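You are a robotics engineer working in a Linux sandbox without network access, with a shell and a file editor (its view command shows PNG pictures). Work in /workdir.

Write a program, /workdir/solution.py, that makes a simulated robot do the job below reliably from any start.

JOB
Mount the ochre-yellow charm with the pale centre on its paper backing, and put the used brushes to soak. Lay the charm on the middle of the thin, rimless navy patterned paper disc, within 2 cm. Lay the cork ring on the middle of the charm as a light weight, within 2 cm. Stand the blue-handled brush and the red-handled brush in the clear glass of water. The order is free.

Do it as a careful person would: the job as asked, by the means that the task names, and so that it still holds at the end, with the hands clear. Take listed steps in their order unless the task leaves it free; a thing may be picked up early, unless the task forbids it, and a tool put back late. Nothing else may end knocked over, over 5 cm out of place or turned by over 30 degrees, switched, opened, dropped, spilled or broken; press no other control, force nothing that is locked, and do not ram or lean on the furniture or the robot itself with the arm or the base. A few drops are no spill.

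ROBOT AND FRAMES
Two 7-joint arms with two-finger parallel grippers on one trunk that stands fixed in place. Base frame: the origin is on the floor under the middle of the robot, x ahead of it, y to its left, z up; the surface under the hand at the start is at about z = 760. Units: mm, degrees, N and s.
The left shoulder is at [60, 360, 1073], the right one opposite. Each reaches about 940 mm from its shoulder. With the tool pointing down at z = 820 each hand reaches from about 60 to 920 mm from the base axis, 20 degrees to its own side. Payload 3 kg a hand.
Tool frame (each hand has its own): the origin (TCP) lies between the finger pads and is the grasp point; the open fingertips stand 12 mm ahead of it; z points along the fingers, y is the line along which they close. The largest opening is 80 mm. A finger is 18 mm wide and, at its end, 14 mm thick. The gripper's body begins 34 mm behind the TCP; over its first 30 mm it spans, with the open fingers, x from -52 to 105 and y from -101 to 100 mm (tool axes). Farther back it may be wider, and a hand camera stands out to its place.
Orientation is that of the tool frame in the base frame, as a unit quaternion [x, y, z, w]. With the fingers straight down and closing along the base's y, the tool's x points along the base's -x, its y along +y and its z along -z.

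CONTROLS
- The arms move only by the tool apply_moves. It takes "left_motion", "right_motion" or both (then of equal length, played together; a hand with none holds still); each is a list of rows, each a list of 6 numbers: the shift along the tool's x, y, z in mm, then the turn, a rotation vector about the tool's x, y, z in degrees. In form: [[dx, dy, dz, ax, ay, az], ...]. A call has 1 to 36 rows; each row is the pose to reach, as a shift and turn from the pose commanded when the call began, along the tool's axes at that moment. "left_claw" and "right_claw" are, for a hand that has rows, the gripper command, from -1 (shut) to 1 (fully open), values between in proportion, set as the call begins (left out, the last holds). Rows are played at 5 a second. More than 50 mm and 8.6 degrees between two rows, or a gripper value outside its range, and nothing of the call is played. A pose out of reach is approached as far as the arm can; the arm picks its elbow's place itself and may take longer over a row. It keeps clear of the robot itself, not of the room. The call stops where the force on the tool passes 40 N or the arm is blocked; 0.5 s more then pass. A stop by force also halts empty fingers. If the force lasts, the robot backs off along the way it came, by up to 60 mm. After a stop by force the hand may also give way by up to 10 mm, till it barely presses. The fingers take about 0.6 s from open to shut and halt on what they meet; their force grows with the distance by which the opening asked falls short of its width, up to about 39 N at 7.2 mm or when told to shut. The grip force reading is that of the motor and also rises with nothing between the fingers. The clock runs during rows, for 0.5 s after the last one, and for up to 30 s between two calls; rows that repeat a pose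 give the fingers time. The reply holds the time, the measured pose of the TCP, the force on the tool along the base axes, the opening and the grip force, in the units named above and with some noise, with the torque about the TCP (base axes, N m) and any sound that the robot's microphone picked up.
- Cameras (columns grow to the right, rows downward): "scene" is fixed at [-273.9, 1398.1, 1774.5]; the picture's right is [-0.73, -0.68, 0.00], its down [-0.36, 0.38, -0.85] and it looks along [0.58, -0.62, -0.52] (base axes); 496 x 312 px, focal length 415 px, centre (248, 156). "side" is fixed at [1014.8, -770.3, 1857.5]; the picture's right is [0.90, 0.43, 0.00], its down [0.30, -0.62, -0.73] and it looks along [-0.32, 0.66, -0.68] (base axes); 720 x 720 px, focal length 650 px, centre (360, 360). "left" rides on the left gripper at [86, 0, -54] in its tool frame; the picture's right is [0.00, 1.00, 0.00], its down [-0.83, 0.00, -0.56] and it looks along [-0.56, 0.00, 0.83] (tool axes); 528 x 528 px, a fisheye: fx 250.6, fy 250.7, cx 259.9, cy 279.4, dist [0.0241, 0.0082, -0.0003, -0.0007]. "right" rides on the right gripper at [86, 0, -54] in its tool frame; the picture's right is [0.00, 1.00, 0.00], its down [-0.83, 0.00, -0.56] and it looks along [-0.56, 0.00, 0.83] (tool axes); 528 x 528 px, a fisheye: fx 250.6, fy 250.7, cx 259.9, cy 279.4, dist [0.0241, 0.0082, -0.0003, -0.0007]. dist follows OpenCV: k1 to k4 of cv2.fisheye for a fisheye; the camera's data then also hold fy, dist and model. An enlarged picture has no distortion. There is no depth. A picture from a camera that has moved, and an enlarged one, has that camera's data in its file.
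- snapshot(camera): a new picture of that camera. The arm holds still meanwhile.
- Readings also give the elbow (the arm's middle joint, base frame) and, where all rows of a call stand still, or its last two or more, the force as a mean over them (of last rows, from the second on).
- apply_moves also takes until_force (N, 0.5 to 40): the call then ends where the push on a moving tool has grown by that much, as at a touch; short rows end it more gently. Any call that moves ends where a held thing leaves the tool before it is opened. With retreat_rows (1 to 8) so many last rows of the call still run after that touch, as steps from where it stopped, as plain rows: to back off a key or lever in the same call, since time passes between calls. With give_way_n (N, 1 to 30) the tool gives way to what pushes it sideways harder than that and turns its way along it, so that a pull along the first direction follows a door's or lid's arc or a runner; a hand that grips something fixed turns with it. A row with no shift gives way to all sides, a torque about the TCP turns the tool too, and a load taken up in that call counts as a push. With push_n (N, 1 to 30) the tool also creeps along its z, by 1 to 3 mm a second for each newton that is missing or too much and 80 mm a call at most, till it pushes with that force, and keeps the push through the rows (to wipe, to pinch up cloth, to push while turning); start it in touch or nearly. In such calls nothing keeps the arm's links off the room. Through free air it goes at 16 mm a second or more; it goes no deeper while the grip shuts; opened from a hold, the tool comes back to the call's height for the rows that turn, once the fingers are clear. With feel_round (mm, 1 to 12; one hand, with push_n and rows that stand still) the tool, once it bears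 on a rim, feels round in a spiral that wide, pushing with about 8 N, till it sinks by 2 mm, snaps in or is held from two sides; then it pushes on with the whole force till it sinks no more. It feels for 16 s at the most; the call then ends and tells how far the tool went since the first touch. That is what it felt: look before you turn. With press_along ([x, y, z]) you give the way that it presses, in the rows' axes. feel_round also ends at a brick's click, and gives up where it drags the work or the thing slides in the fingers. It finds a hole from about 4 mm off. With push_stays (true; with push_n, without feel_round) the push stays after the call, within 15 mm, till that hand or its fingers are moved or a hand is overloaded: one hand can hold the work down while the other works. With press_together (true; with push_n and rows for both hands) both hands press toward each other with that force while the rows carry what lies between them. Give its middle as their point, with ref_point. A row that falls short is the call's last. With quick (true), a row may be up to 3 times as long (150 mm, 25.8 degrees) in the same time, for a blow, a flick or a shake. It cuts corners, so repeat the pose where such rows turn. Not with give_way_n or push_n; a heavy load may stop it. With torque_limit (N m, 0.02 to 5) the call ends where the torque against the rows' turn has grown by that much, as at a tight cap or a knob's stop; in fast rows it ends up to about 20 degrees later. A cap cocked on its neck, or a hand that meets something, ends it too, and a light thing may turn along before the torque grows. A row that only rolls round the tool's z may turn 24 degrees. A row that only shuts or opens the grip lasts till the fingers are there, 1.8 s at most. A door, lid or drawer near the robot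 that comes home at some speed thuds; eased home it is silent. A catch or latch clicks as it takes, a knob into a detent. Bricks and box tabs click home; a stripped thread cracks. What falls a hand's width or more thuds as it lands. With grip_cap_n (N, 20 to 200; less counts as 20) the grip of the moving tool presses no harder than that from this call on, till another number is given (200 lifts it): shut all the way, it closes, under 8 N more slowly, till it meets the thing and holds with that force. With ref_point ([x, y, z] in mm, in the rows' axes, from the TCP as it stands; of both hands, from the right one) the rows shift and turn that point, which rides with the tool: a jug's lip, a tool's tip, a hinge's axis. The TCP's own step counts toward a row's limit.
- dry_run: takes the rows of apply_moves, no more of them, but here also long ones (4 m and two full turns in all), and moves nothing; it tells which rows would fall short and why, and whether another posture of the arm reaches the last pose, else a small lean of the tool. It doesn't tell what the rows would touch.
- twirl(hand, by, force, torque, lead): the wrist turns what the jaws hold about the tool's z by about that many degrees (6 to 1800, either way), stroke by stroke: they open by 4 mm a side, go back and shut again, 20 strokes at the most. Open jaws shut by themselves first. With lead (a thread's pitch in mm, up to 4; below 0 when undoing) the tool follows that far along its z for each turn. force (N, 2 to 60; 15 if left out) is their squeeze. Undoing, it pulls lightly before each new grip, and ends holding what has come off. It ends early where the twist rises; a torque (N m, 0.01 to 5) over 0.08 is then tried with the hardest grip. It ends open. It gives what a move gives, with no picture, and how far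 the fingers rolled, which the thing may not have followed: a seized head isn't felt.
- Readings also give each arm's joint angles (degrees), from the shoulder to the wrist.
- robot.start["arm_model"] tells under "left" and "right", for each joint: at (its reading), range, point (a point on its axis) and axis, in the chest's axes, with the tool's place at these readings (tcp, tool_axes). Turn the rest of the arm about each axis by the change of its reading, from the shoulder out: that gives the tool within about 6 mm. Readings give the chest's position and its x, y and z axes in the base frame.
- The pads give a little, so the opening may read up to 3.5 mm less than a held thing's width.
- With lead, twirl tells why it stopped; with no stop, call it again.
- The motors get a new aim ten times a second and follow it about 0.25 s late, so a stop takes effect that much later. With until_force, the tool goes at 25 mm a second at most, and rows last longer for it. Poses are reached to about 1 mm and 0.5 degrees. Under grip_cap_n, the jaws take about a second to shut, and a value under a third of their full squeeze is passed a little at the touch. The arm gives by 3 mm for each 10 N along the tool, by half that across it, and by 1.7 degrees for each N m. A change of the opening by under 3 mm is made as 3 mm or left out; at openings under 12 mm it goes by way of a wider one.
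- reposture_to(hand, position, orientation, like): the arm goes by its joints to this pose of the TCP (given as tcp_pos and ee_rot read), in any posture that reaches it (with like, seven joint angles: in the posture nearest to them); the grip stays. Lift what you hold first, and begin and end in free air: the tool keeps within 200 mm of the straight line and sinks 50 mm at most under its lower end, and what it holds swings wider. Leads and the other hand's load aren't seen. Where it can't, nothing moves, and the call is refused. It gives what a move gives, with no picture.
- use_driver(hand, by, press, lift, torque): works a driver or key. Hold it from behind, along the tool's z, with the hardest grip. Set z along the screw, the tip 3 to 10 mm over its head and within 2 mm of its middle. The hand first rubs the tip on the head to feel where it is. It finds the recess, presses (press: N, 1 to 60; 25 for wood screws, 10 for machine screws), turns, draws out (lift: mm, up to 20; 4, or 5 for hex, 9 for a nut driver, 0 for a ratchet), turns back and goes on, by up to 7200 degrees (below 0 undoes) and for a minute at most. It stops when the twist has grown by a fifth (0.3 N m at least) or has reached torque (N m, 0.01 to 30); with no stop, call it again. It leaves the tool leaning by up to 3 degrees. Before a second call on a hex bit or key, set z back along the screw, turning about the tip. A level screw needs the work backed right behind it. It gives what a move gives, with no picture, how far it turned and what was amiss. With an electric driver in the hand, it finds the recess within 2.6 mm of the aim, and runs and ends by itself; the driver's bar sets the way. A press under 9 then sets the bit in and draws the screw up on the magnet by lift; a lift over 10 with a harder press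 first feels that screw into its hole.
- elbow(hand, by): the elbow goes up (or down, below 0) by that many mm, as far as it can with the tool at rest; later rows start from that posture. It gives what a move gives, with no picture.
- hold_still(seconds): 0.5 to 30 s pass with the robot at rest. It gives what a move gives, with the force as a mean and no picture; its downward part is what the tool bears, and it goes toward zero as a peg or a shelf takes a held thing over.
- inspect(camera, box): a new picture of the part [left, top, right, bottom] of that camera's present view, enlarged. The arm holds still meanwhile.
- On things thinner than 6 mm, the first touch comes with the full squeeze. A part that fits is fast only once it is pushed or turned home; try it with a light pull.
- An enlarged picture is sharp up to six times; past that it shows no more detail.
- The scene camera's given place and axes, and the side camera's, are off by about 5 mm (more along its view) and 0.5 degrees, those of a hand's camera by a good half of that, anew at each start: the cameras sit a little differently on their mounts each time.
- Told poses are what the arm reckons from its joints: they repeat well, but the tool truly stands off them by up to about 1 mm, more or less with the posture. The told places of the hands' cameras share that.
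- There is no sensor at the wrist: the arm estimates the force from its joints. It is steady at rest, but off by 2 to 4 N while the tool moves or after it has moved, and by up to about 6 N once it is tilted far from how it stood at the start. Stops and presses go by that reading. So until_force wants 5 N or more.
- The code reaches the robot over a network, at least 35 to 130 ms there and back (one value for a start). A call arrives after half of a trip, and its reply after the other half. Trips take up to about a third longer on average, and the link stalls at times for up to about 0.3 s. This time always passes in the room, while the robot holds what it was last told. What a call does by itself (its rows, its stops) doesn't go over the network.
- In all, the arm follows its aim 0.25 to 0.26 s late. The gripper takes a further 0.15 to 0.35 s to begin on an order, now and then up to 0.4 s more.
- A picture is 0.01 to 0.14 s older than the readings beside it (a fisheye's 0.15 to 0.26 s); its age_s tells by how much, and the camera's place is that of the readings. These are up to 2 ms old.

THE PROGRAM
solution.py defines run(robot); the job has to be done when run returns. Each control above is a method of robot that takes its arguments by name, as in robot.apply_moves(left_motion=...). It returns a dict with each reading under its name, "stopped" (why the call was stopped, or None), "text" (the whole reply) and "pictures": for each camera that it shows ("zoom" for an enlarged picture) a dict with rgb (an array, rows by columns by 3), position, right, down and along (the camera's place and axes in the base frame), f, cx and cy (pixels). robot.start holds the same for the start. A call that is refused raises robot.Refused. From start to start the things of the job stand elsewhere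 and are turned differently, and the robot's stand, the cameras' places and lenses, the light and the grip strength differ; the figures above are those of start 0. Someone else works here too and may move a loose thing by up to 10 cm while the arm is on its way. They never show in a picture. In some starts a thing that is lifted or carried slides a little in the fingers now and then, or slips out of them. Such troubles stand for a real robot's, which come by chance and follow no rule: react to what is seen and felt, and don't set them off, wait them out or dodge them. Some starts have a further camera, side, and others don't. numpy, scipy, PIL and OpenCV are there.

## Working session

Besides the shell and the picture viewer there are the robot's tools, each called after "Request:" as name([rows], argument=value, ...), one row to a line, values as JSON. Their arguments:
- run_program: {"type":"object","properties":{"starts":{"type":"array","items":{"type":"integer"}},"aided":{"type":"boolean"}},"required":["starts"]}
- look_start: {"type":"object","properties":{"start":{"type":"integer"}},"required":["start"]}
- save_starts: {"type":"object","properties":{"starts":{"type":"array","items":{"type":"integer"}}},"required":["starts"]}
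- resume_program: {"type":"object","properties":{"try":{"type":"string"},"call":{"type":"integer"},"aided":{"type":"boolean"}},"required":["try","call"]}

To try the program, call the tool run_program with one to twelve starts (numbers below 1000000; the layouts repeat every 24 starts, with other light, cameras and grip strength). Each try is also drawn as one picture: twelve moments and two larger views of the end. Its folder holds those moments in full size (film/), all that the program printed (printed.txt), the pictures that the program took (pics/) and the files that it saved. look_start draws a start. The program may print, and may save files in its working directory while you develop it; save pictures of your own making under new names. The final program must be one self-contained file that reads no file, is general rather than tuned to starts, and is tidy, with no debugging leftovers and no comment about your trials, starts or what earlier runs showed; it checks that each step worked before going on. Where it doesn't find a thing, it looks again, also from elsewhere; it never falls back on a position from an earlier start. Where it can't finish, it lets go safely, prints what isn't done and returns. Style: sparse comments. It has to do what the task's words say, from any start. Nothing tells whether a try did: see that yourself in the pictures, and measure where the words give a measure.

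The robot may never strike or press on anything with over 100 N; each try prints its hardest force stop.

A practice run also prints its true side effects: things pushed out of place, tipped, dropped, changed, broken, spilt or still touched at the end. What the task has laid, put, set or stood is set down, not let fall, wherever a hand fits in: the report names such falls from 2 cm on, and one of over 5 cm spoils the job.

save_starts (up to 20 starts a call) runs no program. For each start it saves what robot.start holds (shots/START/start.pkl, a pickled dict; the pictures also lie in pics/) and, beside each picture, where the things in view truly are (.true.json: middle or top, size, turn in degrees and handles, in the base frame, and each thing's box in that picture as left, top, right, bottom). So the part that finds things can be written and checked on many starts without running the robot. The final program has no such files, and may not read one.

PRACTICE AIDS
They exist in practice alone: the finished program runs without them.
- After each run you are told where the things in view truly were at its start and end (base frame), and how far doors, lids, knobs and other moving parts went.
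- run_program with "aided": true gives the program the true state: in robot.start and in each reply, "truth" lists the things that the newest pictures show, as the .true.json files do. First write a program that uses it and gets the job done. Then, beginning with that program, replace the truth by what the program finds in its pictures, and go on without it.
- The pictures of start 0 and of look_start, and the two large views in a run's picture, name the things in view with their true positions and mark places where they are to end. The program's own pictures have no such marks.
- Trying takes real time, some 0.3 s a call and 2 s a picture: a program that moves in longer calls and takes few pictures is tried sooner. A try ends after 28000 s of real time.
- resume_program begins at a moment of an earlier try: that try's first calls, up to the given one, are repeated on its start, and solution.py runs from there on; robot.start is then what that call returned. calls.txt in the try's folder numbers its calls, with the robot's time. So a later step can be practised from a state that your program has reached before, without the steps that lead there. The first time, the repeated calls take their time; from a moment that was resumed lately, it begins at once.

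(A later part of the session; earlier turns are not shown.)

Request:
run_program(starts=[1212,1213,1214,1215,1216,1217,1218,1219,1220,1221,1222,1223])

```text
start 1212: the program ran to its end; ended at 380 s after 181 calls; force stops 0; side effects: none; picture: runs/026_start1212/film.png
truly, at the start (base frame, mm): ochre-inked charm middle [653.0, -56.0, 764.0], turned -2.0 degrees; navy backing disc middle [720.0, 23.0, 760.0], turned 102.0 degrees; cork ring middle [463.0, 206.0, 766.0], turned -39.0 degrees; flat glue brush middle [556.0, -199.0, 764.0], turned -63.0 degrees; water glass top [324.0, -225.0, 766.0], turned -121.0 degrees; charm stand middle [1003.0, 779.0, 849.0], turned 73.0 degrees; paint brush middle [341.0, 149.0, 764.0], turned 44.0 degrees; lid middle [725.0, -205.0, 830.0], turned -90.0 degrees; felt-faced presser middle [680.0, -285.0, 792.0], turned -90.0 degrees; finished flower charm middle [693.0, 171.0, 764.0], turned -62.0 degrees; punch lever middle [673.0, 435.0, 870.0], turned to -18.0 degrees (shut -18.0, open 8.0); decoupage glue jar middle [725.0, -205.0, 796.0], turned -90.0 degrees; punch ram middle [680.0, 435.0, 834.0], slid to -17.6 (shut -18.0, open 8.0); rinsing glass middle [324.0, -225.0, 803.0], turned -121.0 degrees; ink-stained scrap paper middle [653.0, 15.0, 760.0], its own corners [[580.0, 98.0, 760.0], [579.0, -68.0, 763.0], [725.0, -68.0, 760.0], [726.0, 97.0, 763.0]], 100% lying open; circle punch middle [660.0, 435.0, 810.0], turned -90.0 degrees
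truly, at the end (base frame, mm): ochre-inked charm middle [718.0, 32.0, 764.0], turned -1.0 degrees; navy backing disc middle [719.0, 23.0, 761.0], turned 103.0 degrees; cork ring middle [718.0, 26.0, 775.0], turned -30.0 degrees; flat glue brush middle [299.0, -227.0, 841.0], turned -1.0 degrees; water glass top [324.0, -225.0, 766.0], turned -121.0 degrees; charm stand middle [1003.0, 779.0, 849.0], turned 73.0 degrees; paint brush middle [299.0, -219.0, 842.0], turned 3.0 degrees; heat tool switch middle [630.0, -505.0, 814.0], slid to 0.0 (shut 0.0, open 10.0); punch lever middle [673.0, 435.0, 870.0], turned to -18.0 degrees (shut -18.0, open 8.0); purple patterned card middle [595.0, 545.0, 760.0], turned -87.0 degrees; craft heat tool middle [630.0, -481.0, 786.0], turned -90.0 degrees; plywood round middle [610.0, 640.0, 761.0], turned -50.0 degrees; punch ram middle [680.0, 435.0, 834.0], slid to -17.6 (shut -18.0, open 8.0); kraft price tag middle [552.0, 760.0, 760.0], turned -90.0 degrees; punch drawer middle [632.0, 435.0, 770.0], slid to 0.0 (shut 0.0, open 135.0); plywood round middle [670.0, 645.0, 761.0], turned -90.0 degrees
truly, parts that move: punch lever turns from -18 (shut) to 8 (open) degrees: -18 at the start, -18 to -18 on the way, -18 at the end; punch ram slides from -18 (shut) to 8 (open) mm: -17.6 at the start, -17.6 to -17.6 on the way, -17.6 at the end; heat tool switch slides from 0 (shut) to 10 (open) mm: 0 at the start, 0 to 0 on the way, 0 at the end; punch drawer slides from 0 (shut) to 135 (open) mm: 0 at the start, 0 to 0 on the way, 0 at the end; domes drawer slides from 0 (shut) to 88 (open) mm: 0 at the start, 0 to 0 on the way, 0 at the end; keys drawer slides from 0 (shut) to 88 (open) mm: 0 at the start, 0 to 0 on the way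, 0 at the end; buttons drawer slides from 0 (shut) to 88 (open) mm: 0 at the start, 0 to 0 on the way, 0 at the end; backs drawer slides from 0 (shut) to 88 (open) mm: 0 at the start, 0 to 0 on the way, 0 at the end
All done.

start 1213: the program ran to its end; ended at 388 s after 179 calls; force stops 0; side effects: none; picture: runs/026_start1213/film.png
truly, at the start (base frame, mm): ochre-inked charm middle [760.0, 95.0, 764.0], turned -134.0 degrees; navy backing disc middle [634.0, 221.0, 760.0], turned -108.0 degrees; cork ring middle [465.0, 253.0, 766.0], turned 100.0 degrees; flat glue brush middle [583.0, 50.0, 764.0], turned 109.0 degrees; water glass top [521.0, -298.0, 766.0], turned 161.0 degrees; charm stand middle [1010.0, 948.0, 849.0], turned -87.0 degrees; paint brush middle [356.0, 119.0, 764.0], turned -105.0 degrees; rinsing glass middle [521.0, -298.0, 803.0], turned 161.0 degrees; finished flower charm middle [743.0, 321.0, 764.0], turned -62.0 degrees; felt-faced presser middle [730.0, -135.0, 792.0], turned -90.0 degrees; ink-stained scrap paper middle [703.0, 165.0, 760.0], its own corners [[630.0, 248.0, 760.0], [629.0, 82.0, 763.0], [775.0, 82.0, 760.0], [776.0, 248.0, 763.0]], 100% lying open; lid middle [775.0, -55.0, 830.0], turned -90.0 degrees; heat tool switch middle [680.0, -355.0, 814.0], slid to 0.0 (shut 0.0, open 10.0); craft heat tool middle [680.0, -330.0, 786.0], turned -90.0 degrees; decoupage glue jar middle [775.0, -55.0, 796.0], turned -90.0 degrees; rose pendant middle [769.0, -219.0, 761.0], turned -82.0 degrees
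truly, at the end (base frame, mm): ochre-inked charm middle [642.0, 215.0, 765.0], turned -134.0 degrees; navy backing disc middle [634.0, 221.0, 760.0], turned -108.0 degrees; cork ring middle [635.0, 223.0, 775.0], turned 100.0 degrees; flat glue brush middle [504.0, -280.0, 841.0], turned -43.0 degrees; water glass top [521.0, -298.0, 766.0], turned 161.0 degrees; charm stand middle [1010.0, 948.0, 849.0], turned -87.0 degrees; paint brush middle [498.0, -287.0, 843.0], turned -44.0 degrees; punch lever middle [723.0, 585.0, 870.0], turned to -18.0 degrees (shut -18.0, open 8.0); rinsing glass middle [521.0, -298.0, 803.0], turned 161.0 degrees; punch ram middle [730.0, 585.0, 834.0], slid to -17.6 (shut -18.0, open 8.0); punch drawer middle [682.0, 585.0, 770.0], slid to 0.0 (shut 0.0, open 135.0); purple patterned card middle [645.0, 695.0, 760.0], turned -87.0 degrees; heat tool switch middle [680.0, -355.0, 814.0], slid to 0.0 (shut 0.0, open 10.0); circle punch middle [710.0, 585.0, 810.0], turned -90.0 degrees
truly, parts that move: heat tool switch slides from 0 (shut) to 10 (open) mm: 0 at the start, 0 to 0 on the way, 0 at the end; punch lever turns from -18 (shut) to 8 (open) degrees: -18 at the start, -18 to -18 on the way, -18 at the end; punch ram slides from -18 (shut) to 8 (open) mm: -17.6 at the start, -17.6 to -17.6 on the way, -17.6 at the end; punch drawer slides from 0 (shut) to 135 (open) mm: 0 at the start, 0 to 0 on the way, 0 at the end; buttons drawer slides from 0 (shut) to 88 (open) mm: 0 at the start, 0 to 0 on the way, 0 at the end; spare drawer slides from 0 (shut) to 88 (open) mm: 0 at the start, 0 to 0 on the way, 0 at the end; curing lamp button slides from 0 (shut) to 3 (open) mm: -0 at the start, -0 to -0 on the way, -0 at the end
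All done.

start 1214: the program ran to its end; ended at 472 s after 222 calls; force stops 0; side effects: none; picture: runs/026_start1214/film.png
truly, at the start (base frame, mm): ochre-inked charm middle [647.0, 60.0, 764.0], turned 172.0 degrees; navy backing disc middle [767.0, 55.0, 761.0], turned -49.0 degrees; cork ring middle [402.0, 229.0, 766.0], turned 132.0 degrees; flat glue brush middle [737.0, -53.0, 764.0], turned 172.0 degrees; water glass top [447.0, -189.0, 766.0], turned -136.0 degrees; charm stand middle [1080.0, 882.0, 849.0], turned -76.0 degrees; paint brush middle [475.0, 138.0, 764.0], turned 168.0 degrees; lid middle [775.0, -155.0, 830.0], turned -90.0 degrees; rinsing glass middle [447.0, -189.0, 803.0], turned -136.0 degrees; felt-faced presser middle [730.0, -235.0, 792.0], turned -90.0 degrees; decoupage glue jar middle [775.0, -155.0, 796.0], turned -90.0 degrees; punch lever middle [723.0, 485.0, 870.0], turned to -18.0 degrees (shut -18.0, open 8.0); punch ram middle [730.0, 485.0, 834.0], slid to -17.6 (shut -18.0, open 8.0); punch drawer middle [682.0, 485.0, 770.0], slid to 0.0 (shut 0.0, open 135.0); rose pendant middle [769.0, -320.0, 761.0], turned -82.0 degrees; finished flower charm middle [743.0, 221.0, 764.0], turned -62.0 degrees
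truly, at the end (base frame, mm): ochre-inked charm middle [767.0, 45.0, 764.0], turned 172.0 degrees; navy backing disc middle [767.0, 55.0, 760.0], turned -49.0 degrees; cork ring middle [768.0, 54.0, 775.0], turned 142.0 degrees; flat glue brush middle [426.0, -175.0, 841.0], turned -29.0 degrees; water glass top [447.0, -189.0, 766.0], turned -136.0 degrees; charm stand middle [1080.0, 882.0, 849.0], turned -76.0 degrees; paint brush middle [472.0, -196.0, 842.0], turned -180.0 degrees; punch lever middle [723.0, 485.0, 870.0], turned to -18.0 degrees (shut -18.0, open 8.0); heat tool switch middle [680.0, -455.0, 814.0], slid to 0.0 (shut 0.0, open 10.0); purple patterned card middle [645.0, 595.0, 760.0], turned -87.0 degrees; punch ram middle [730.0, 485.0, 834.0], slid to -17.6 (shut -18.0, open 8.0); craft heat tool middle [680.0, -431.0, 786.0], turned -90.0 degrees; punch drawer middle [682.0, 485.0, 770.0], slid to 0.0 (shut 0.0, open 135.0); plywood round middle [660.0, 690.0, 761.0], turned -50.0 degrees
truly, parts that move: punch lever turns from -18 (shut) to 8 (open) degrees: -18 at the start, -18 to -18 on the way, -18 at the end; punch ram slides from -18 (shut) to 8 (open) mm: -17.6 at the start, -17.6 to -17.6 on the way, -17.6 at the end; punch drawer slides from 0 (shut) to 135 (open) mm: 0 at the start, 0 to 0 on the way, 0 at the end; heat tool switch slides from 0 (shut) to 10 (open) mm: 0 at the start, 0 to 0 on the way, 0 at the end; domes drawer slides from 0 (shut) to 88 (open) mm: 0 at the start, 0 to 0 on the way, 0 at the end; keys drawer slides from 0 (shut) to 88 (open) mm: 0 at the start, 0 to 0 on the way, 0 at the end; buttons drawer slides from 0 (shut) to 88 (open) mm: 0 at the start, 0 to 0 on the way, 0 at the end; curing lamp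 button slides from 0 (shut) to 3 (open) mm: -0 at the start, -0 to -0 on the way, -0 at the end
soak: the blue brush slipped out of the fingers
All done.

start 1215: the program ran to its end; ended at 475 s after 230 calls; force stops 0; side effects: none; picture: runs/026_start1215/film.png
truly, at the start (base frame, mm): ochre-inked charm middle [796.0, -11.0, 764.0], turned -109.0 degrees; navy backing disc middle [708.0, -67.0, 761.0], turned 87.0 degrees; cork ring middle [496.0, 163.0, 766.0], turned -98.0 degrees; flat glue brush middle [761.0, -120.0, 764.0], turned 176.0 degrees; water glass top [590.0, -148.0, 766.0], turned -67.0 degrees; charm stand middle [1070.0, 842.0, 849.0], turned -173.0 degrees; paint brush middle [606.0, 108.0, 764.0], turned -96.0 degrees; rinsing glass middle [590.0, -148.0, 803.0], turned -67.0 degrees; punch lever middle [773.0, 435.0, 870.0], turned to -18.0 degrees (shut -18.0, open 8.0); finished flower charm middle [793.0, 171.0, 764.0], turned -62.0 degrees; punch ram middle [780.0, 435.0, 834.0], slid to -17.6 (shut -18.0, open 8.0); punch drawer middle [732.0, 435.0, 770.0], slid to 0.0 (shut 0.0, open 135.0); ink-stained scrap paper middle [753.0, 15.0, 760.0], its own corners [[680.0, 98.0, 760.0], [679.0, -68.0, 762.0], [825.0, -69.0, 760.0], [826.0, 97.0, 763.0]], 100% lying open; felt-faced presser middle [780.0, -285.0, 792.0], turned -90.0 degrees; lid middle [825.0, -205.0, 830.0], turned -90.0 degrees; circle punch middle [760.0, 435.0, 810.0], turned -90.0 degrees
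truly, at the end (base frame, mm): ochre-inked charm middle [709.0, -72.0, 765.0], turned -175.0 degrees; navy backing disc middle [709.0, -66.0, 761.0], turned 84.0 degrees; cork ring middle [708.0, -62.0, 775.0], turned -98.0 degrees; flat glue brush middle [591.0, -123.0, 841.0], turned -90.0 degrees; water glass top [590.0, -148.0, 766.0], turned -67.0 degrees; charm stand middle [1070.0, 842.0, 849.0], turned -173.0 degrees; paint brush middle [584.0, -174.0, 843.0], turned 57.0 degrees; heat tool switch middle [730.0, -505.0, 814.0], slid to 0.0 (shut 0.0, open 10.0); purple patterned card middle [695.0, 545.0, 760.0], turned -87.0 degrees; punch lever middle [773.0, 435.0, 870.0], turned to -18.0 degrees (shut -18.0, open 8.0); craft heat tool middle [730.0, -481.0, 786.0], turned -90.0 degrees
truly, parts that move: punch lever turns from -18 (shut) to 8 (open) degrees: -18 at the start, -18 to -18 on the way, -18 at the end; punch ram slides from -18 (shut) to 8 (open) mm: -17.6 at the start, -17.6 to -17.6 on the way, -17.6 at the end; punch drawer slides from 0 (shut) to 135 (open) mm: 0 at the start, 0 to 0 on the way, 0 at the end; heat tool switch slides from 0 (shut) to 10 (open) mm: 0 at the start, 0 to 0 on the way, 0 at the end; keys drawer slides from 0 (shut) to 88 (open) mm: 0 at the start, 0 to 0 on the way, 0 at the end; buttons drawer slides from 0 (shut) to 88 (open) mm: 0 at the start, 0 to 0 on the way, 0 at the end
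lay: the charm slipped out of the fingers
All done.

start 1216: the program ran to its end; ended at 426 s after 198 calls; force stops 0; side effects: none; picture: runs/026_start1216/film.png
truly, at the start (base frame, mm): ochre-inked charm middle [774.0, 106.0, 764.0], turned 138.0 degrees; navy backing disc middle [648.0, 36.0, 761.0], turned -83.0 degrees; cork ring middle [385.0, 146.0, 766.0], turned -18.0 degrees; flat glue brush middle [622.0, -106.0, 764.0], turned -67.0 degrees; water glass top [425.0, -371.0, 766.0], turned -53.0 degrees; charm stand middle [978.0, 858.0, 849.0], turned -175.0 degrees; paint brush middle [454.0, -81.0, 764.0], turned -13.0 degrees; rinsing glass middle [425.0, -371.0, 803.0], turned -53.0 degrees; felt-faced presser middle [730.0, -235.0, 792.0], turned -90.0 degrees; lid middle [775.0, -155.0, 830.0], turned -90.0 degrees; heat tool switch middle [680.0, -455.0, 814.0], slid to 0.0 (shut 0.0, open 10.0); punch lever middle [723.0, 485.0, 870.0], turned to -18.0 degrees (shut -18.0, open 8.0); finished flower charm middle [743.0, 221.0, 764.0], turned -62.0 degrees; decoupage glue jar middle [775.0, -155.0, 796.0], turned -90.0 degrees; craft heat tool middle [680.0, -431.0, 786.0], turned -90.0 degrees; rose pendant middle [769.0, -320.0, 761.0], turned -82.0 degrees
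truly, at the end (base frame, mm): ochre-inked charm middle [645.0, 29.0, 764.0], turned 137.0 degrees; navy backing disc middle [649.0, 35.0, 761.0], turned -83.0 degrees; cork ring middle [652.0, 35.0, 775.0], turned -18.0 degrees; flat glue brush middle [403.0, -359.0, 841.0], turned -32.0 degrees; water glass top [425.0, -371.0, 766.0], turned -53.0 degrees; charm stand middle [978.0, 858.0, 849.0], turned -175.0 degrees; paint brush middle [407.0, -352.0, 842.0], turned -29.0 degrees; rinsing glass middle [425.0, -371.0, 803.0], turned -53.0 degrees; punch lever middle [723.0, 485.0, 870.0], turned to -18.0 degrees (shut -18.0, open 8.0); heat tool switch middle [680.0, -455.0, 814.0], slid to 0.0 (shut 0.0, open 10.0); purple patterned card middle [645.0, 595.0, 760.0], turned -87.0 degrees; punch ram middle [730.0, 485.0, 834.0], slid to -17.6 (shut -18.0, open 8.0); craft heat tool middle [680.0, -431.0, 786.0], turned -90.0 degrees; punch drawer middle [682.0, 485.0, 770.0], slid to 0.0 (shut 0.0, open 135.0); plywood round middle [660.0, 690.0, 761.0], turned -50.0 degrees
truly, parts that move: heat tool switch slides from 0 (shut) to 10 (open) mm: 0 at the start, 0 to 0 on the way, 0 at the end; punch lever turns from -18 (shut) to 8 (open) degrees: -18 at the start, -18 to -18 on the way, -18 at the end; punch ram slides from -18 (shut) to 8 (open) mm: -17.6 at the start, -17.6 to -17.6 on the way, -17.6 at the end; punch drawer slides from 0 (shut) to 135 (open) mm: 0 at the start, 0 to 0 on the way, 0 at the end; keys drawer slides from 0 (shut) to 88 (open) mm: 0 at the start, 0 to 0 on the way, 0 at the end; buttons drawer slides from 0 (shut) to 88 (open) mm: 0 at the start, 0 to 0 on the way, 0 at the end; curing lamp button slides from 0 (shut) to 3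 (open) mm: -0 at the start, -0 to -0 on the way, -0 at the end
All done.

start 1217: the program ran to its end; ended at 403 s after 184 calls; force stops 0; side effects: none; picture: runs/026_start1217/film.png
truly, at the start (base frame, mm): ochre-inked charm middle [684.0, 215.0, 764.0], turned -71.0 degrees; navy backing disc middle [738.0, 164.0, 761.0], turned -99.0 degrees; cork ring middle [511.0, 282.0, 766.0], turned 103.0 degrees; flat glue brush middle [605.0, -31.0, 764.0], turned 98.0 degrees; water glass top [521.0, -343.0, 766.0], turned 14.0 degrees; charm stand middle [1088.0, 954.0, 849.0], turned 89.0 degrees; paint brush middle [464.0, 142.0, 764.0], turned 118.0 degrees; felt-faced presser middle [730.0, -135.0, 792.0], turned -90.0 degrees; lid middle [775.0, -55.0, 830.0], turned -90.0 degrees; heat tool switch middle [680.0, -355.0, 814.0], slid to 0.0 (shut 0.0, open 10.0); rose pendant middle [769.0, -219.0, 761.0], turned -82.0 degrees; decoupage glue jar middle [775.0, -55.0, 796.0], turned -90.0 degrees; craft heat tool middle [680.0, -330.0, 786.0], turned -90.0 degrees; bluebell pendant middle [782.0, -274.0, 761.0], turned -82.0 degrees; rinsing glass middle [521.0, -343.0, 803.0], turned 14.0 degrees; resin brush middle [845.0, -300.0, 764.0], turned 86.0 degrees
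truly, at the end (base frame, mm): ochre-inked charm middle [748.0, 169.0, 764.0], turned -70.0 degrees; navy backing disc middle [739.0, 165.0, 760.0], turned -98.0 degrees; cork ring middle [740.0, 169.0, 775.0], turned 133.0 degrees; flat glue brush middle [510.0, -320.0, 841.0], turned -60.0 degrees; water glass top [521.0, -343.0, 766.0], turned 14.0 degrees; charm stand middle [1088.0, 954.0, 849.0], turned 89.0 degrees; paint brush middle [502.0, -325.0, 843.0], turned -62.0 degrees; rinsing glass middle [521.0, -343.0, 803.0], turned 14.0 degrees; punch lever middle [723.0, 585.0, 870.0], turned to -18.0 degrees (shut -18.0, open 8.0); punch ram middle [730.0, 585.0, 834.0], slid to -17.6 (shut -18.0, open 8.0); punch drawer middle [682.0, 585.0, 770.0], slid to 0.0 (shut 0.0, open 135.0); purple patterned card middle [645.0, 695.0, 760.0], turned -87.0 degrees; heat tool switch middle [680.0, -355.0, 814.0], slid to 0.0 (shut 0.0, open 10.0); circle punch middle [710.0, 585.0, 810.0], turned -90.0 degrees
truly, parts that move: heat tool switch slides from 0 (shut) to 10 (open) mm: 0 at the start, 0 to 0 on the way, 0 at the end; punch lever turns from -18 (shut) to 8 (open) degrees: -18 at the start, -18 to -18 on the way, -18 at the end; punch ram slides from -18 (shut) to 8 (open) mm: -17.6 at the start, -17.6 to -17.6 on the way, -17.6 at the end; punch drawer slides from 0 (shut) to 135 (open) mm: 0 at the start, 0 to 0 on the way, 0 at the end; rounds drawer slides from 0 (shut) to 88 (open) mm: 0 at the start, 0 to 0 on the way, 0 at the end; buttons drawer slides from 0 (shut) to 88 (open) mm: 0 at the start, 0 to 0 on the way, 0 at the end; spare drawer slides from 0 (shut) to 88 (open) mm: 0 at the start, 0 to 0 on the way, 0 at the end; curing lamp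 button slides from 0 (shut) to 3 (open) mm: -0 at the start, -0 to -0 on the way, -0 at the end
All done.

start 1218: the program ran to its end; ended at 390 s after 182 calls; force stops 0; side effects: none; picture: runs/026_start1218/film.png
truly, at the start (base frame, mm): ochre-inked charm middle [589.0, 166.0, 764.0], turned -103.0 degrees; navy backing disc middle [580.0, 57.0, 761.0], turned -21.0 degrees; cork ring middle [452.0, 164.0, 766.0], turned -179.0 degrees; flat glue brush middle [648.0, -65.0, 764.0], turned -94.0 degrees; water glass top [325.0, -98.0, 766.0], turned -109.0 degrees; charm stand middle [947.0, 892.0, 849.0], turned 91.0 degrees; paint brush middle [502.0, -164.0, 764.0], turned 108.0 degrees; felt-faced presser middle [680.0, -185.0, 792.0], turned -90.0 degrees; lid middle [725.0, -105.0, 830.0], turned -90.0 degrees; decoupage glue jar middle [725.0, -105.0, 796.0], turned -90.0 degrees; finished flower charm middle [693.0, 271.0, 764.0], turned -62.0 degrees; rinsing glass middle [325.0, -98.0, 803.0], turned -109.0 degrees; heat tool switch middle [630.0, -405.0, 814.0], slid to 0.0 (shut 0.0, open 10.0); rose pendant middle [719.0, -270.0, 761.0], turned -82.0 degrees; punch lever middle [673.0, 535.0, 870.0], turned to -18.0 degrees (shut -18.0, open 8.0); craft heat tool middle [630.0, -381.0, 786.0], turned -90.0 degrees
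truly, at the end (base frame, mm): ochre-inked charm middle [589.0, 54.0, 764.0], turned -107.0 degrees; navy backing disc middle [580.0, 57.0, 760.0], turned -21.0 degrees; cork ring middle [582.0, 57.0, 775.0], turned -177.0 degrees; flat glue brush middle [301.0, -106.0, 841.0], turned 15.0 degrees; water glass top [325.0, -98.0, 766.0], turned -109.0 degrees; charm stand middle [947.0, 892.0, 849.0], turned 91.0 degrees; paint brush middle [299.0, -98.0, 843.0], turned 18.0 degrees; punch lever middle [673.0, 535.0, 870.0], turned to -18.0 degrees (shut -18.0, open 8.0); punch ram middle [680.0, 535.0, 834.0], slid to -17.6 (shut -18.0, open 8.0); purple patterned card middle [595.0, 645.0, 760.0], turned -87.0 degrees; heat tool switch middle [630.0, -405.0, 814.0], slid to 0.0 (shut 0.0, open 10.0); punch drawer middle [632.0, 535.0, 770.0], slid to 0.0 (shut 0.0, open 135.0); craft heat tool middle [630.0, -381.0, 786.0], turned -90.0 degrees; circle punch middle [660.0, 535.0, 810.0], turned -90.0 degrees; plywood round middle [610.0, 740.0, 761.0], turned -50.0 degrees; brown patterned card middle [695.0, 645.0, 760.0], turned -94.0 degrees
truly, parts that move: heat tool switch slides from 0 (shut) to 10 (open) mm: 0 at the start, 0 to 0 on the way, 0 at the end; punch lever turns from -18 (shut) to 8 (open) degrees: -18 at the start, -18 to -18 on the way, -18 at the end; punch ram slides from -18 (shut) to 8 (open) mm: -17.6 at the start, -17.6 to -17.6 on the way, -17.6 at the end; punch drawer slides from 0 (shut) to 135 (open) mm: 0 at the start, 0 to 0 on the way, 0 at the end; rounds drawer slides from 0 (shut) to 88 (open) mm: 0 at the start, 0 to 0 on the way, 0 at the end; domes drawer slides from 0 (shut) to 88 (open) mm: 0 at the start, 0 to 0 on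 the way, 0 at the end; buttons drawer slides from 0 (shut) to 88 (open) mm: 0 at the start, 0 to 0 on the way, 0 at the end; keys drawer slides from 0 (shut) to 88 (open) mm: 0 at the start, 0 to 0 on the way, 0 at the end
All done.

start 1219: the program ran to its end; ended at 449 s after 211 calls; force stops 0; side effects: none; picture: runs/026_start1219/film.png
truly, at the start (base frame, mm): ochre-inked charm middle [582.0, 64.0, 764.0], turned -74.0 degrees; navy backing disc middle [693.0, -43.0, 761.0], turned -37.0 degrees; cork ring middle [366.0, 323.0, 766.0], turned -174.0 degrees; flat glue brush middle [550.0, -326.0, 764.0], turned 94.0 degrees; water glass top [410.0, -201.0, 766.0], turned 36.0 degrees; charm stand middle [1004.0, 808.0, 849.0], turned -39.0 degrees; paint brush middle [420.0, -45.0, 764.0], turned -38.0 degrees; lid middle [725.0, -205.0, 830.0], turned -90.0 degrees; felt-faced presser middle [680.0, -285.0, 792.0], turned -90.0 degrees; punch lever middle [673.0, 435.0, 870.0], turned to -18.0 degrees (shut -18.0, open 8.0); decoupage glue jar middle [725.0, -205.0, 796.0], turned -90.0 degrees; heat tool switch middle [630.0, -505.0, 814.0], slid to 0.0 (shut 0.0, open 10.0); punch ram middle [680.0, 435.0, 834.0], slid to -17.6 (shut -18.0, open 8.0); rose pendant middle [719.0, -370.0, 761.0], turned -82.0 degrees; finished flower charm middle [693.0, 171.0, 764.0], turned -62.0 degrees; rinsing glass middle [410.0, -201.0, 803.0], turned 36.0 degrees
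truly, at the end (base frame, mm): ochre-inked charm middle [700.0, -38.0, 764.0], turned -65.0 degrees; navy backing disc middle [691.0, -43.0, 760.0], turned -37.0 degrees; cork ring middle [692.0, -41.0, 775.0], turned -174.0 degrees; flat glue brush middle [398.0, -223.0, 841.0], turned 58.0 degrees; water glass top [410.0, -201.0, 766.0], turned 36.0 degrees; charm stand middle [1004.0, 808.0, 849.0], turned -39.0 degrees; paint brush middle [390.0, -217.0, 843.0], turned 59.0 degrees; heat tool switch middle [630.0, -505.0, 814.0], slid to 0.0 (shut 0.0, open 10.0); punch lever middle [673.0, 435.0, 870.0], turned to -18.0 degrees (shut -18.0, open 8.0); purple patterned card middle [595.0, 545.0, 760.0], turned -87.0 degrees; craft heat tool middle [630.0, -481.0, 786.0], turned -90.0 degrees; plywood round middle [610.0, 640.0, 761.0], turned -50.0 degrees; punch ram middle [680.0, 435.0, 834.0], slid to -17.6 (shut -18.0, open 8.0); kraft price tag middle [552.0, 760.0, 760.0], turned -90.0 degrees; punch drawer middle [632.0, 435.0, 770.0], slid to 0.0 (shut 0.0, open 135.0); plywood round middle [670.0, 645.0, 761.0], turned -90.0 degrees
truly, parts that move: punch lever turns from -18 (shut) to 8 (open) degrees: -18 at the start, -18 to -18 on the way, -18 at the end; heat tool switch slides from 0 (shut) to 10 (open) mm: 0 at the start, 0 to 0 on the way, 0 at the end; punch ram slides from -18 (shut) to 8 (open) mm: -17.6 at the start, -17.6 to -17.6 on the way, -17.6 at the end; punch drawer slides from 0 (shut) to 135 (open) mm: 0 at the start, 0 to 0 on the way, 0 at the end; domes drawer slides from 0 (shut) to 88 (open) mm: 0 at the start, 0 to 0 on the way, 0 at the end; keys drawer slides from 0 (shut) to 88 (open) mm: 0 at the start, 0 to 0 on the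 way, 0 at the end; rounds drawer slides from 0 (shut) to 88 (open) mm: 0 at the start, 0 to 0 on the way, 0 at the end; buttons drawer slides from 0 (shut) to 88 (open) mm: 0 at the start, 0 to 0 on the way, 0 at the end
All done.

start 1220: the program ran to its end; ended at 397 s after 184 calls; force stops 0; side effects: none; picture: runs/026_start1220/film.png
truly, at the start (base frame, mm): ochre-inked charm middle [757.0, 128.0, 764.0], turned 26.0 degrees; navy backing disc middle [868.0, 188.0, 761.0], turned 70.0 degrees; cork ring middle [552.0, 515.0, 766.0], turned -30.0 degrees; flat glue brush middle [679.0, -80.0, 764.0], turned 82.0 degrees; water glass top [573.0, -320.0, 766.0], turned -171.0 degrees; charm stand middle [1132.0, 835.0, 849.0], turned -178.0 degrees; paint brush middle [542.0, -15.0, 764.0], turned -154.0 degrees; rinsing glass middle [573.0, -320.0, 803.0], turned -171.0 degrees; felt-faced presser middle [830.0, -185.0, 792.0], turned -90.0 degrees; heat tool switch middle [780.0, -405.0, 814.0], slid to 0.0 (shut 0.0, open 10.0); craft heat tool middle [780.0, -381.0, 786.0], turned -90.0 degrees; lid middle [875.0, -105.0, 830.0], turned -90.0 degrees
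truly, at the end (base frame, mm): ochre-inked charm middle [875.0, 191.0, 765.0], turned -63.0 degrees; navy backing disc middle [868.0, 188.0, 760.0], turned 69.0 degrees; cork ring middle [865.0, 188.0, 775.0], turned -150.0 degrees; flat glue brush middle [573.0, -295.0, 841.0], turned -89.0 degrees; water glass top [573.0, -320.0, 766.0], turned -171.0 degrees; charm stand middle [1132.0, 835.0, 849.0], turned -178.0 degrees; paint brush middle [583.0, -295.0, 844.0], turned -90.0 degrees; rinsing glass middle [573.0, -320.0, 803.0], turned -171.0 degrees
truly, parts that move: heat tool switch slides from 0 (shut) to 10 (open) mm: 0 at the start, 0 to 0 on the way, 0 at the end; punch lever turns from -18 (shut) to 8 (open) degrees: -18 at the start, -18 to -18 on the way, -18 at the end; punch ram slides from -18 (shut) to 8 (open) mm: -17.6 at the start, -17.6 to -17.6 on the way, -17.6 at the end; punch drawer slides from 0 (shut) to 135 (open) mm: 0 at the start, 0 to 0 on the way, 0 at the end; curing lamp button slides from 0 (shut) to 3 (open) mm: -0 at the start, -0 to -0 on the way, -0 at the end
All done.

start 1221: the program ran to its end; ended at 399 s after 187 calls; force stops 0; side effects: none; picture: runs/026_start1221/film.png
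truly, at the start (base frame, mm): ochre-inked charm middle [769.0, -43.0, 764.0], turned -40.0 degrees; navy backing disc middle [682.0, 19.0, 761.0], turned 136.0 degrees; cork ring middle [606.0, 395.0, 766.0], turned -166.0 degrees; flat glue brush middle [662.0, -181.0, 764.0], turned -7.0 degrees; water glass top [429.0, -386.0, 766.0], turned -151.0 degrees; charm stand middle [1082.0, 785.0, 849.0], turned 109.0 degrees; paint brush middle [485.0, -104.0, 764.0], turned -162.0 degrees; rinsing glass middle [429.0, -386.0, 803.0], turned -151.0 degrees; felt-faced presser middle [780.0, -285.0, 792.0], turned -90.0 degrees; lid middle [825.0, -205.0, 830.0], turned -90.0 degrees; heat tool switch middle [730.0, -505.0, 814.0], slid to 0.0 (shut 0.0, open 10.0); craft heat tool middle [730.0, -481.0, 786.0], turned -90.0 degrees; decoupage glue jar middle [825.0, -205.0, 796.0], turned -90.0 degrees; rose pendant middle [819.0, -370.0, 761.0], turned -82.0 degrees; bluebell pendant middle [832.0, -425.0, 761.0], turned -82.0 degrees; finished flower charm middle [793.0, 171.0, 764.0], turned -62.0 degrees
truly, at the end (base frame, mm): ochre-inked charm middle [686.0, 27.0, 764.0], turned -40.0 degrees; navy backing disc middle [681.0, 19.0, 760.0], turned 136.0 degrees; cork ring middle [680.0, 21.0, 775.0], turned -165.0 degrees; flat glue brush middle [406.0, -376.0, 841.0], turned -31.0 degrees; water glass top [429.0, -386.0, 766.0], turned -151.0 degrees; charm stand middle [1082.0, 785.0, 849.0], turned 109.0 degrees; paint brush middle [410.0, -368.0, 842.0], turned -28.0 degrees; rinsing glass middle [429.0, -386.0, 803.0], turned -151.0 degrees; heat tool switch middle [730.0, -505.0, 814.0], slid to 0.0 (shut 0.0, open 10.0); purple patterned card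 middle [695.0, 545.0, 760.0], turned -87.0 degrees; punch lever middle [773.0, 435.0, 870.0], turned to -18.0 degrees (shut -18.0, open 8.0); craft heat tool middle [730.0, -481.0, 786.0], turned -90.0 degrees
truly, parts that move: heat tool switch slides from 0 (shut) to 10 (open) mm: 0 at the start, 0 to 0 on the way, 0 at the end; punch lever turns from -18 (shut) to 8 (open) degrees: -18 at the start, -18 to -18 on the way, -18 at the end; punch ram slides from -18 (shut) to 8 (open) mm: -17.6 at the start, -17.6 to -17.6 on the way, -17.6 at the end; punch drawer slides from 0 (shut) to 135 (open) mm: 0 at the start, 0 to 0 on the way, 0 at the end; buttons drawer slides from 0 (shut) to 88 (open) mm: 0 at the start, 0 to 0 on the way, 0 at the end
All done.

start 1222: the program ran to its end; ended at 428 s after 203 calls; force stops 0; side effects: none; picture: runs/026_start1222/film.png
truly, at the start (base frame, mm): ochre-inked charm middle [877.0, -43.0, 764.0], turned -53.0 degrees; navy backing disc middle [840.0, 11.0, 761.0], turned 22.0 degrees; cork ring middle [619.0, 345.0, 766.0], turned 78.0 degrees; flat glue brush middle [793.0, -117.0, 764.0], turned -97.0 degrees; water glass top [716.0, -378.0, 766.0], turned 160.0 degrees; charm stand middle [1186.0, 840.0, 849.0], turned -180.0 degrees; paint brush middle [610.0, -179.0, 764.0], turned 88.0 degrees; rinsing glass middle [716.0, -378.0, 803.0], turned 160.0 degrees; heat tool switch middle [880.0, -505.0, 814.0], slid to 0.0 (shut 0.0, open 10.0); felt-faced presser middle [930.0, -285.0, 792.0], turned -90.0 degrees; craft heat tool middle [880.0, -481.0, 786.0], turned -90.0 degrees; finished flower charm middle [943.0, 171.0, 764.0], turned -62.0 degrees; ink-stained scrap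 paper middle [903.0, 15.0, 760.0], its own corners [[830.0, 98.0, 760.0], [829.0, -68.0, 763.0], [975.0, -69.0, 760.0], [976.0, 97.0, 763.0]], 100% lying open; punch lever middle [923.0, 435.0, 870.0], turned to -18.0 degrees (shut -18.0, open 8.0)
truly, at the end (base frame, mm): ochre-inked charm middle [848.0, 15.0, 765.0], turned -63.0 degrees; navy backing disc middle [840.0, 11.0, 760.0], turned 22.0 degrees; cork ring middle [838.0, 13.0, 775.0], turned -15.0 degrees; flat glue brush middle [719.0, -353.0, 841.0], turned -93.0 degrees; water glass top [716.0, -378.0, 766.0], turned 160.0 degrees; charm stand middle [1186.0, 840.0, 849.0], turned -180.0 degrees; paint brush middle [710.0, -353.0, 842.0], turned -95.0 degrees
truly, parts that move: heat tool switch slides from 0 (shut) to 10 (open) mm: 0 at the start, 0 to 0 on the way, 0 at the end; punch lever turns from -18 (shut) to 8 (open) degrees: -18 at the start, -18 to -18 on the way, -18 at the end; punch ram slides from -18 (shut) to 8 (open) mm: -17.6 at the start, -17.6 to -17.6 on the way, -17.6 at the end; punch drawer slides from 0 (shut) to 135 (open) mm: 0 at the start, 0 to 0 on the way, 0 at the end
soak: the blue brush slipped out of the fingers
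All done.

start 1223: the program ran to its end; ended at 477 s after 234 calls; force stops 0; side effects: none; picture: runs/026_start1223/film.png
truly, at the start (base frame, mm): ochre-inked charm middle [726.0, 63.0, 764.0], turned -6.0 degrees; navy backing disc middle [685.0, -58.0, 761.0], turned -142.0 degrees; cork ring middle [323.0, 230.0, 766.0], turned 43.0 degrees; flat glue brush middle [601.0, -214.0, 764.0], turned 71.0 degrees; water glass top [401.0, -314.0, 766.0], turned 166.0 degrees; charm stand middle [995.0, 832.0, 849.0], turned 4.0 degrees; paint brush middle [467.0, 10.0, 764.0], turned -101.0 degrees; rinsing glass middle [401.0, -314.0, 803.0], turned 166.0 degrees; lid middle [725.0, -205.0, 830.0], turned -90.0 degrees; felt-faced presser middle [680.0, -285.0, 792.0], turned -90.0 degrees; finished flower charm middle [693.0, 171.0, 764.0], turned -62.0 degrees; decoupage glue jar middle [725.0, -205.0, 796.0], turned -90.0 degrees; punch lever middle [673.0, 435.0, 870.0], turned to -18.0 degrees (shut -18.0, open 8.0); ink-stained scrap paper middle [653.0, 15.0, 760.0], its own corners [[580.0, 98.0, 760.0], [579.0, -68.0, 763.0], [725.0, -68.0, 760.0], [726.0, 98.0, 763.0]], 100% lying open; punch ram middle [680.0, 435.0, 834.0], slid to -17.6 (shut -18.0, open 8.0); punch drawer middle [632.0, 435.0, 770.0], slid to 0.0 (shut 0.0, open 135.0)
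truly, at the end (base frame, mm): ochre-inked charm middle [687.0, -49.0, 764.0], turned -6.0 degrees; navy backing disc middle [685.0, -58.0, 760.0], turned -142.0 degrees; cork ring middle [686.0, -57.0, 775.0], turned 43.0 degrees; flat glue brush middle [380.0, -298.0, 841.0], turned -32.0 degrees; water glass top [400.0, -314.0, 766.0], turned 167.0 degrees; charm stand middle [995.0, 832.0, 849.0], turned 4.0 degrees; paint brush middle [375.0, -305.0, 844.0], turned -32.0 degrees; heat tool switch middle [630.0, -505.0, 814.0], slid to 0.0 (shut 0.0, open 10.0); punch lever middle [673.0, 435.0, 870.0], turned to -18.0 degrees (shut -18.0, open 8.0); purple patterned card middle [595.0, 545.0, 760.0], turned -87.0 degrees; rinsing glass middle [400.0, -314.0, 803.0], turned 167.0 degrees; craft heat tool middle [630.0, -481.0, 786.0], turned -90.0 degrees; plywood round middle [610.0, 640.0, 761.0], turned -50.0 degrees; punch ram middle [680.0, 435.0, 834.0], slid to -17.6 (shut -18.0, open 8.0); punch drawer middle [632.0, 435.0, 770.0], slid to 0.0 (shut 0.0, open 135.0); kraft price tag middle [552.0, 760.0, 760.0], turned -90.0 degrees
truly, parts that move: punch lever turns from -18 (shut) to 8 (open) degrees: -18 at the start, -18 to -18 on the way, -18 at the end; punch ram slides from -18 (shut) to 8 (open) mm: -17.6 at the start, -17.6 to -17.6 on the way, -17.6 at the end; punch drawer slides from 0 (shut) to 135 (open) mm: 0 at the start, 0 to 0 on the way, 0 at the end; heat tool switch slides from 0 (shut) to 10 (open) mm: 0 at the start, 0 to 0 on the way, 0 at the end; domes drawer slides from 0 (shut) to 88 (open) mm: 0 at the start, 0 to 0 on the way, 0 at the end; keys drawer slides from 0 (shut) to 88 (open) mm: 0 at the start, 0 to 0 on the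 way, 0 at the end; buttons drawer slides from 0 (shut) to 88 (open) mm: 0 at the start, 0 to 0 on the way, 0 at the end; backs drawer slides from 0 (shut) to 88 (open) mm: 0 at the start, 0 to 0 on the way, 0 at the end
soak: the red brush slipped out of the fingers
All done.
```

```bash
cd /workdir && cmp dev/sol.py solution.py && echo same && wc -l solution.py && ls runs/026_start1223 && cat runs/026_start1223/printed.txt && grep -nE "open\(|pickle|truth|imwrite|np\.load|np\.save" solution.py; for d in runs/026_start*; do echo "== $d"; cat $d/printed.txt; done
```

```text
same
1294 solution.py
calls.txt
film
film.png
pics
printed.txt
solution.py
soak: the red brush slipped out of the fingers
All done.
== runs/026_start1212
All done.
== runs/026_start1213
All done.
== runs/026_start1214
soak: the blue brush slipped out of the fingers
All done.
== runs/026_start1215
lay: the charm slipped out of the fingers
All done.
== runs/026_start1216
All done.
== runs/026_start1217
All done.
== runs/026_start1218
All done.
== runs/026_start1219
All done.
== runs/026_start1220
All done.
== runs/026_start1221
All done.
== runs/026_start1222
soak: the blue brush slipped out of the fingers
All done.
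== runs/026_start1223
soak: the red brush slipped out of the fingers
All done.
```

View /workdir/runs/026_start1223/film.png

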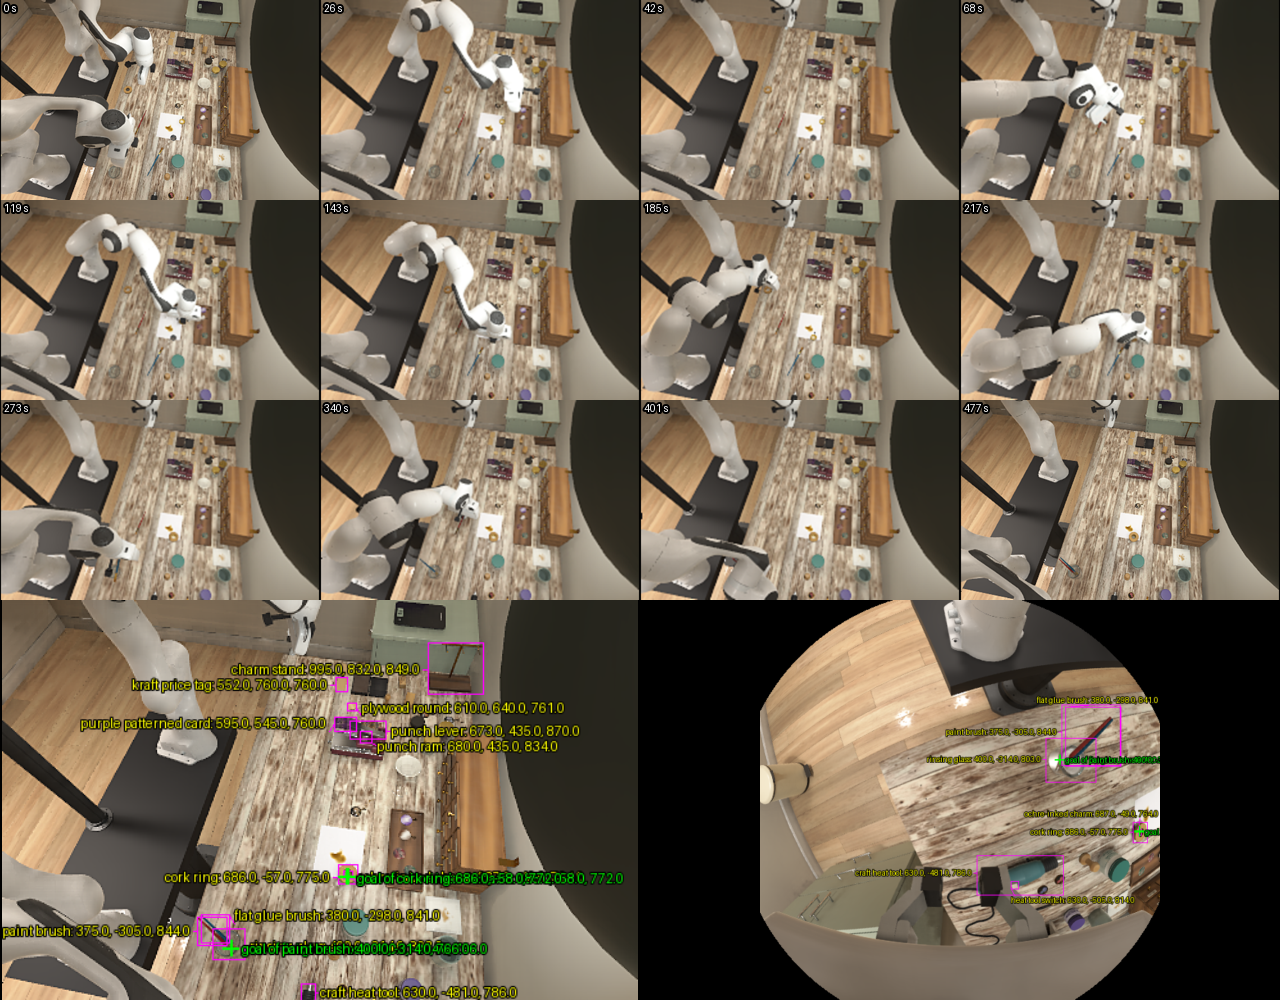

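```bash
cd /workdir && for d in runs/026_start*; do cmp $d/solution.py solution.py && echo "$d same"; done
```

```text
runs/026_start1212 same
runs/026_start1213 same
runs/026_start1214 same
runs/026_start1215 same
runs/026_start1216 same
runs/026_start1217 same
runs/026_start1218 same
runs/026_start1219 same
runs/026_start1220 same
runs/026_start1221 same
runs/026_start1222 same
runs/026_start1223 same
```

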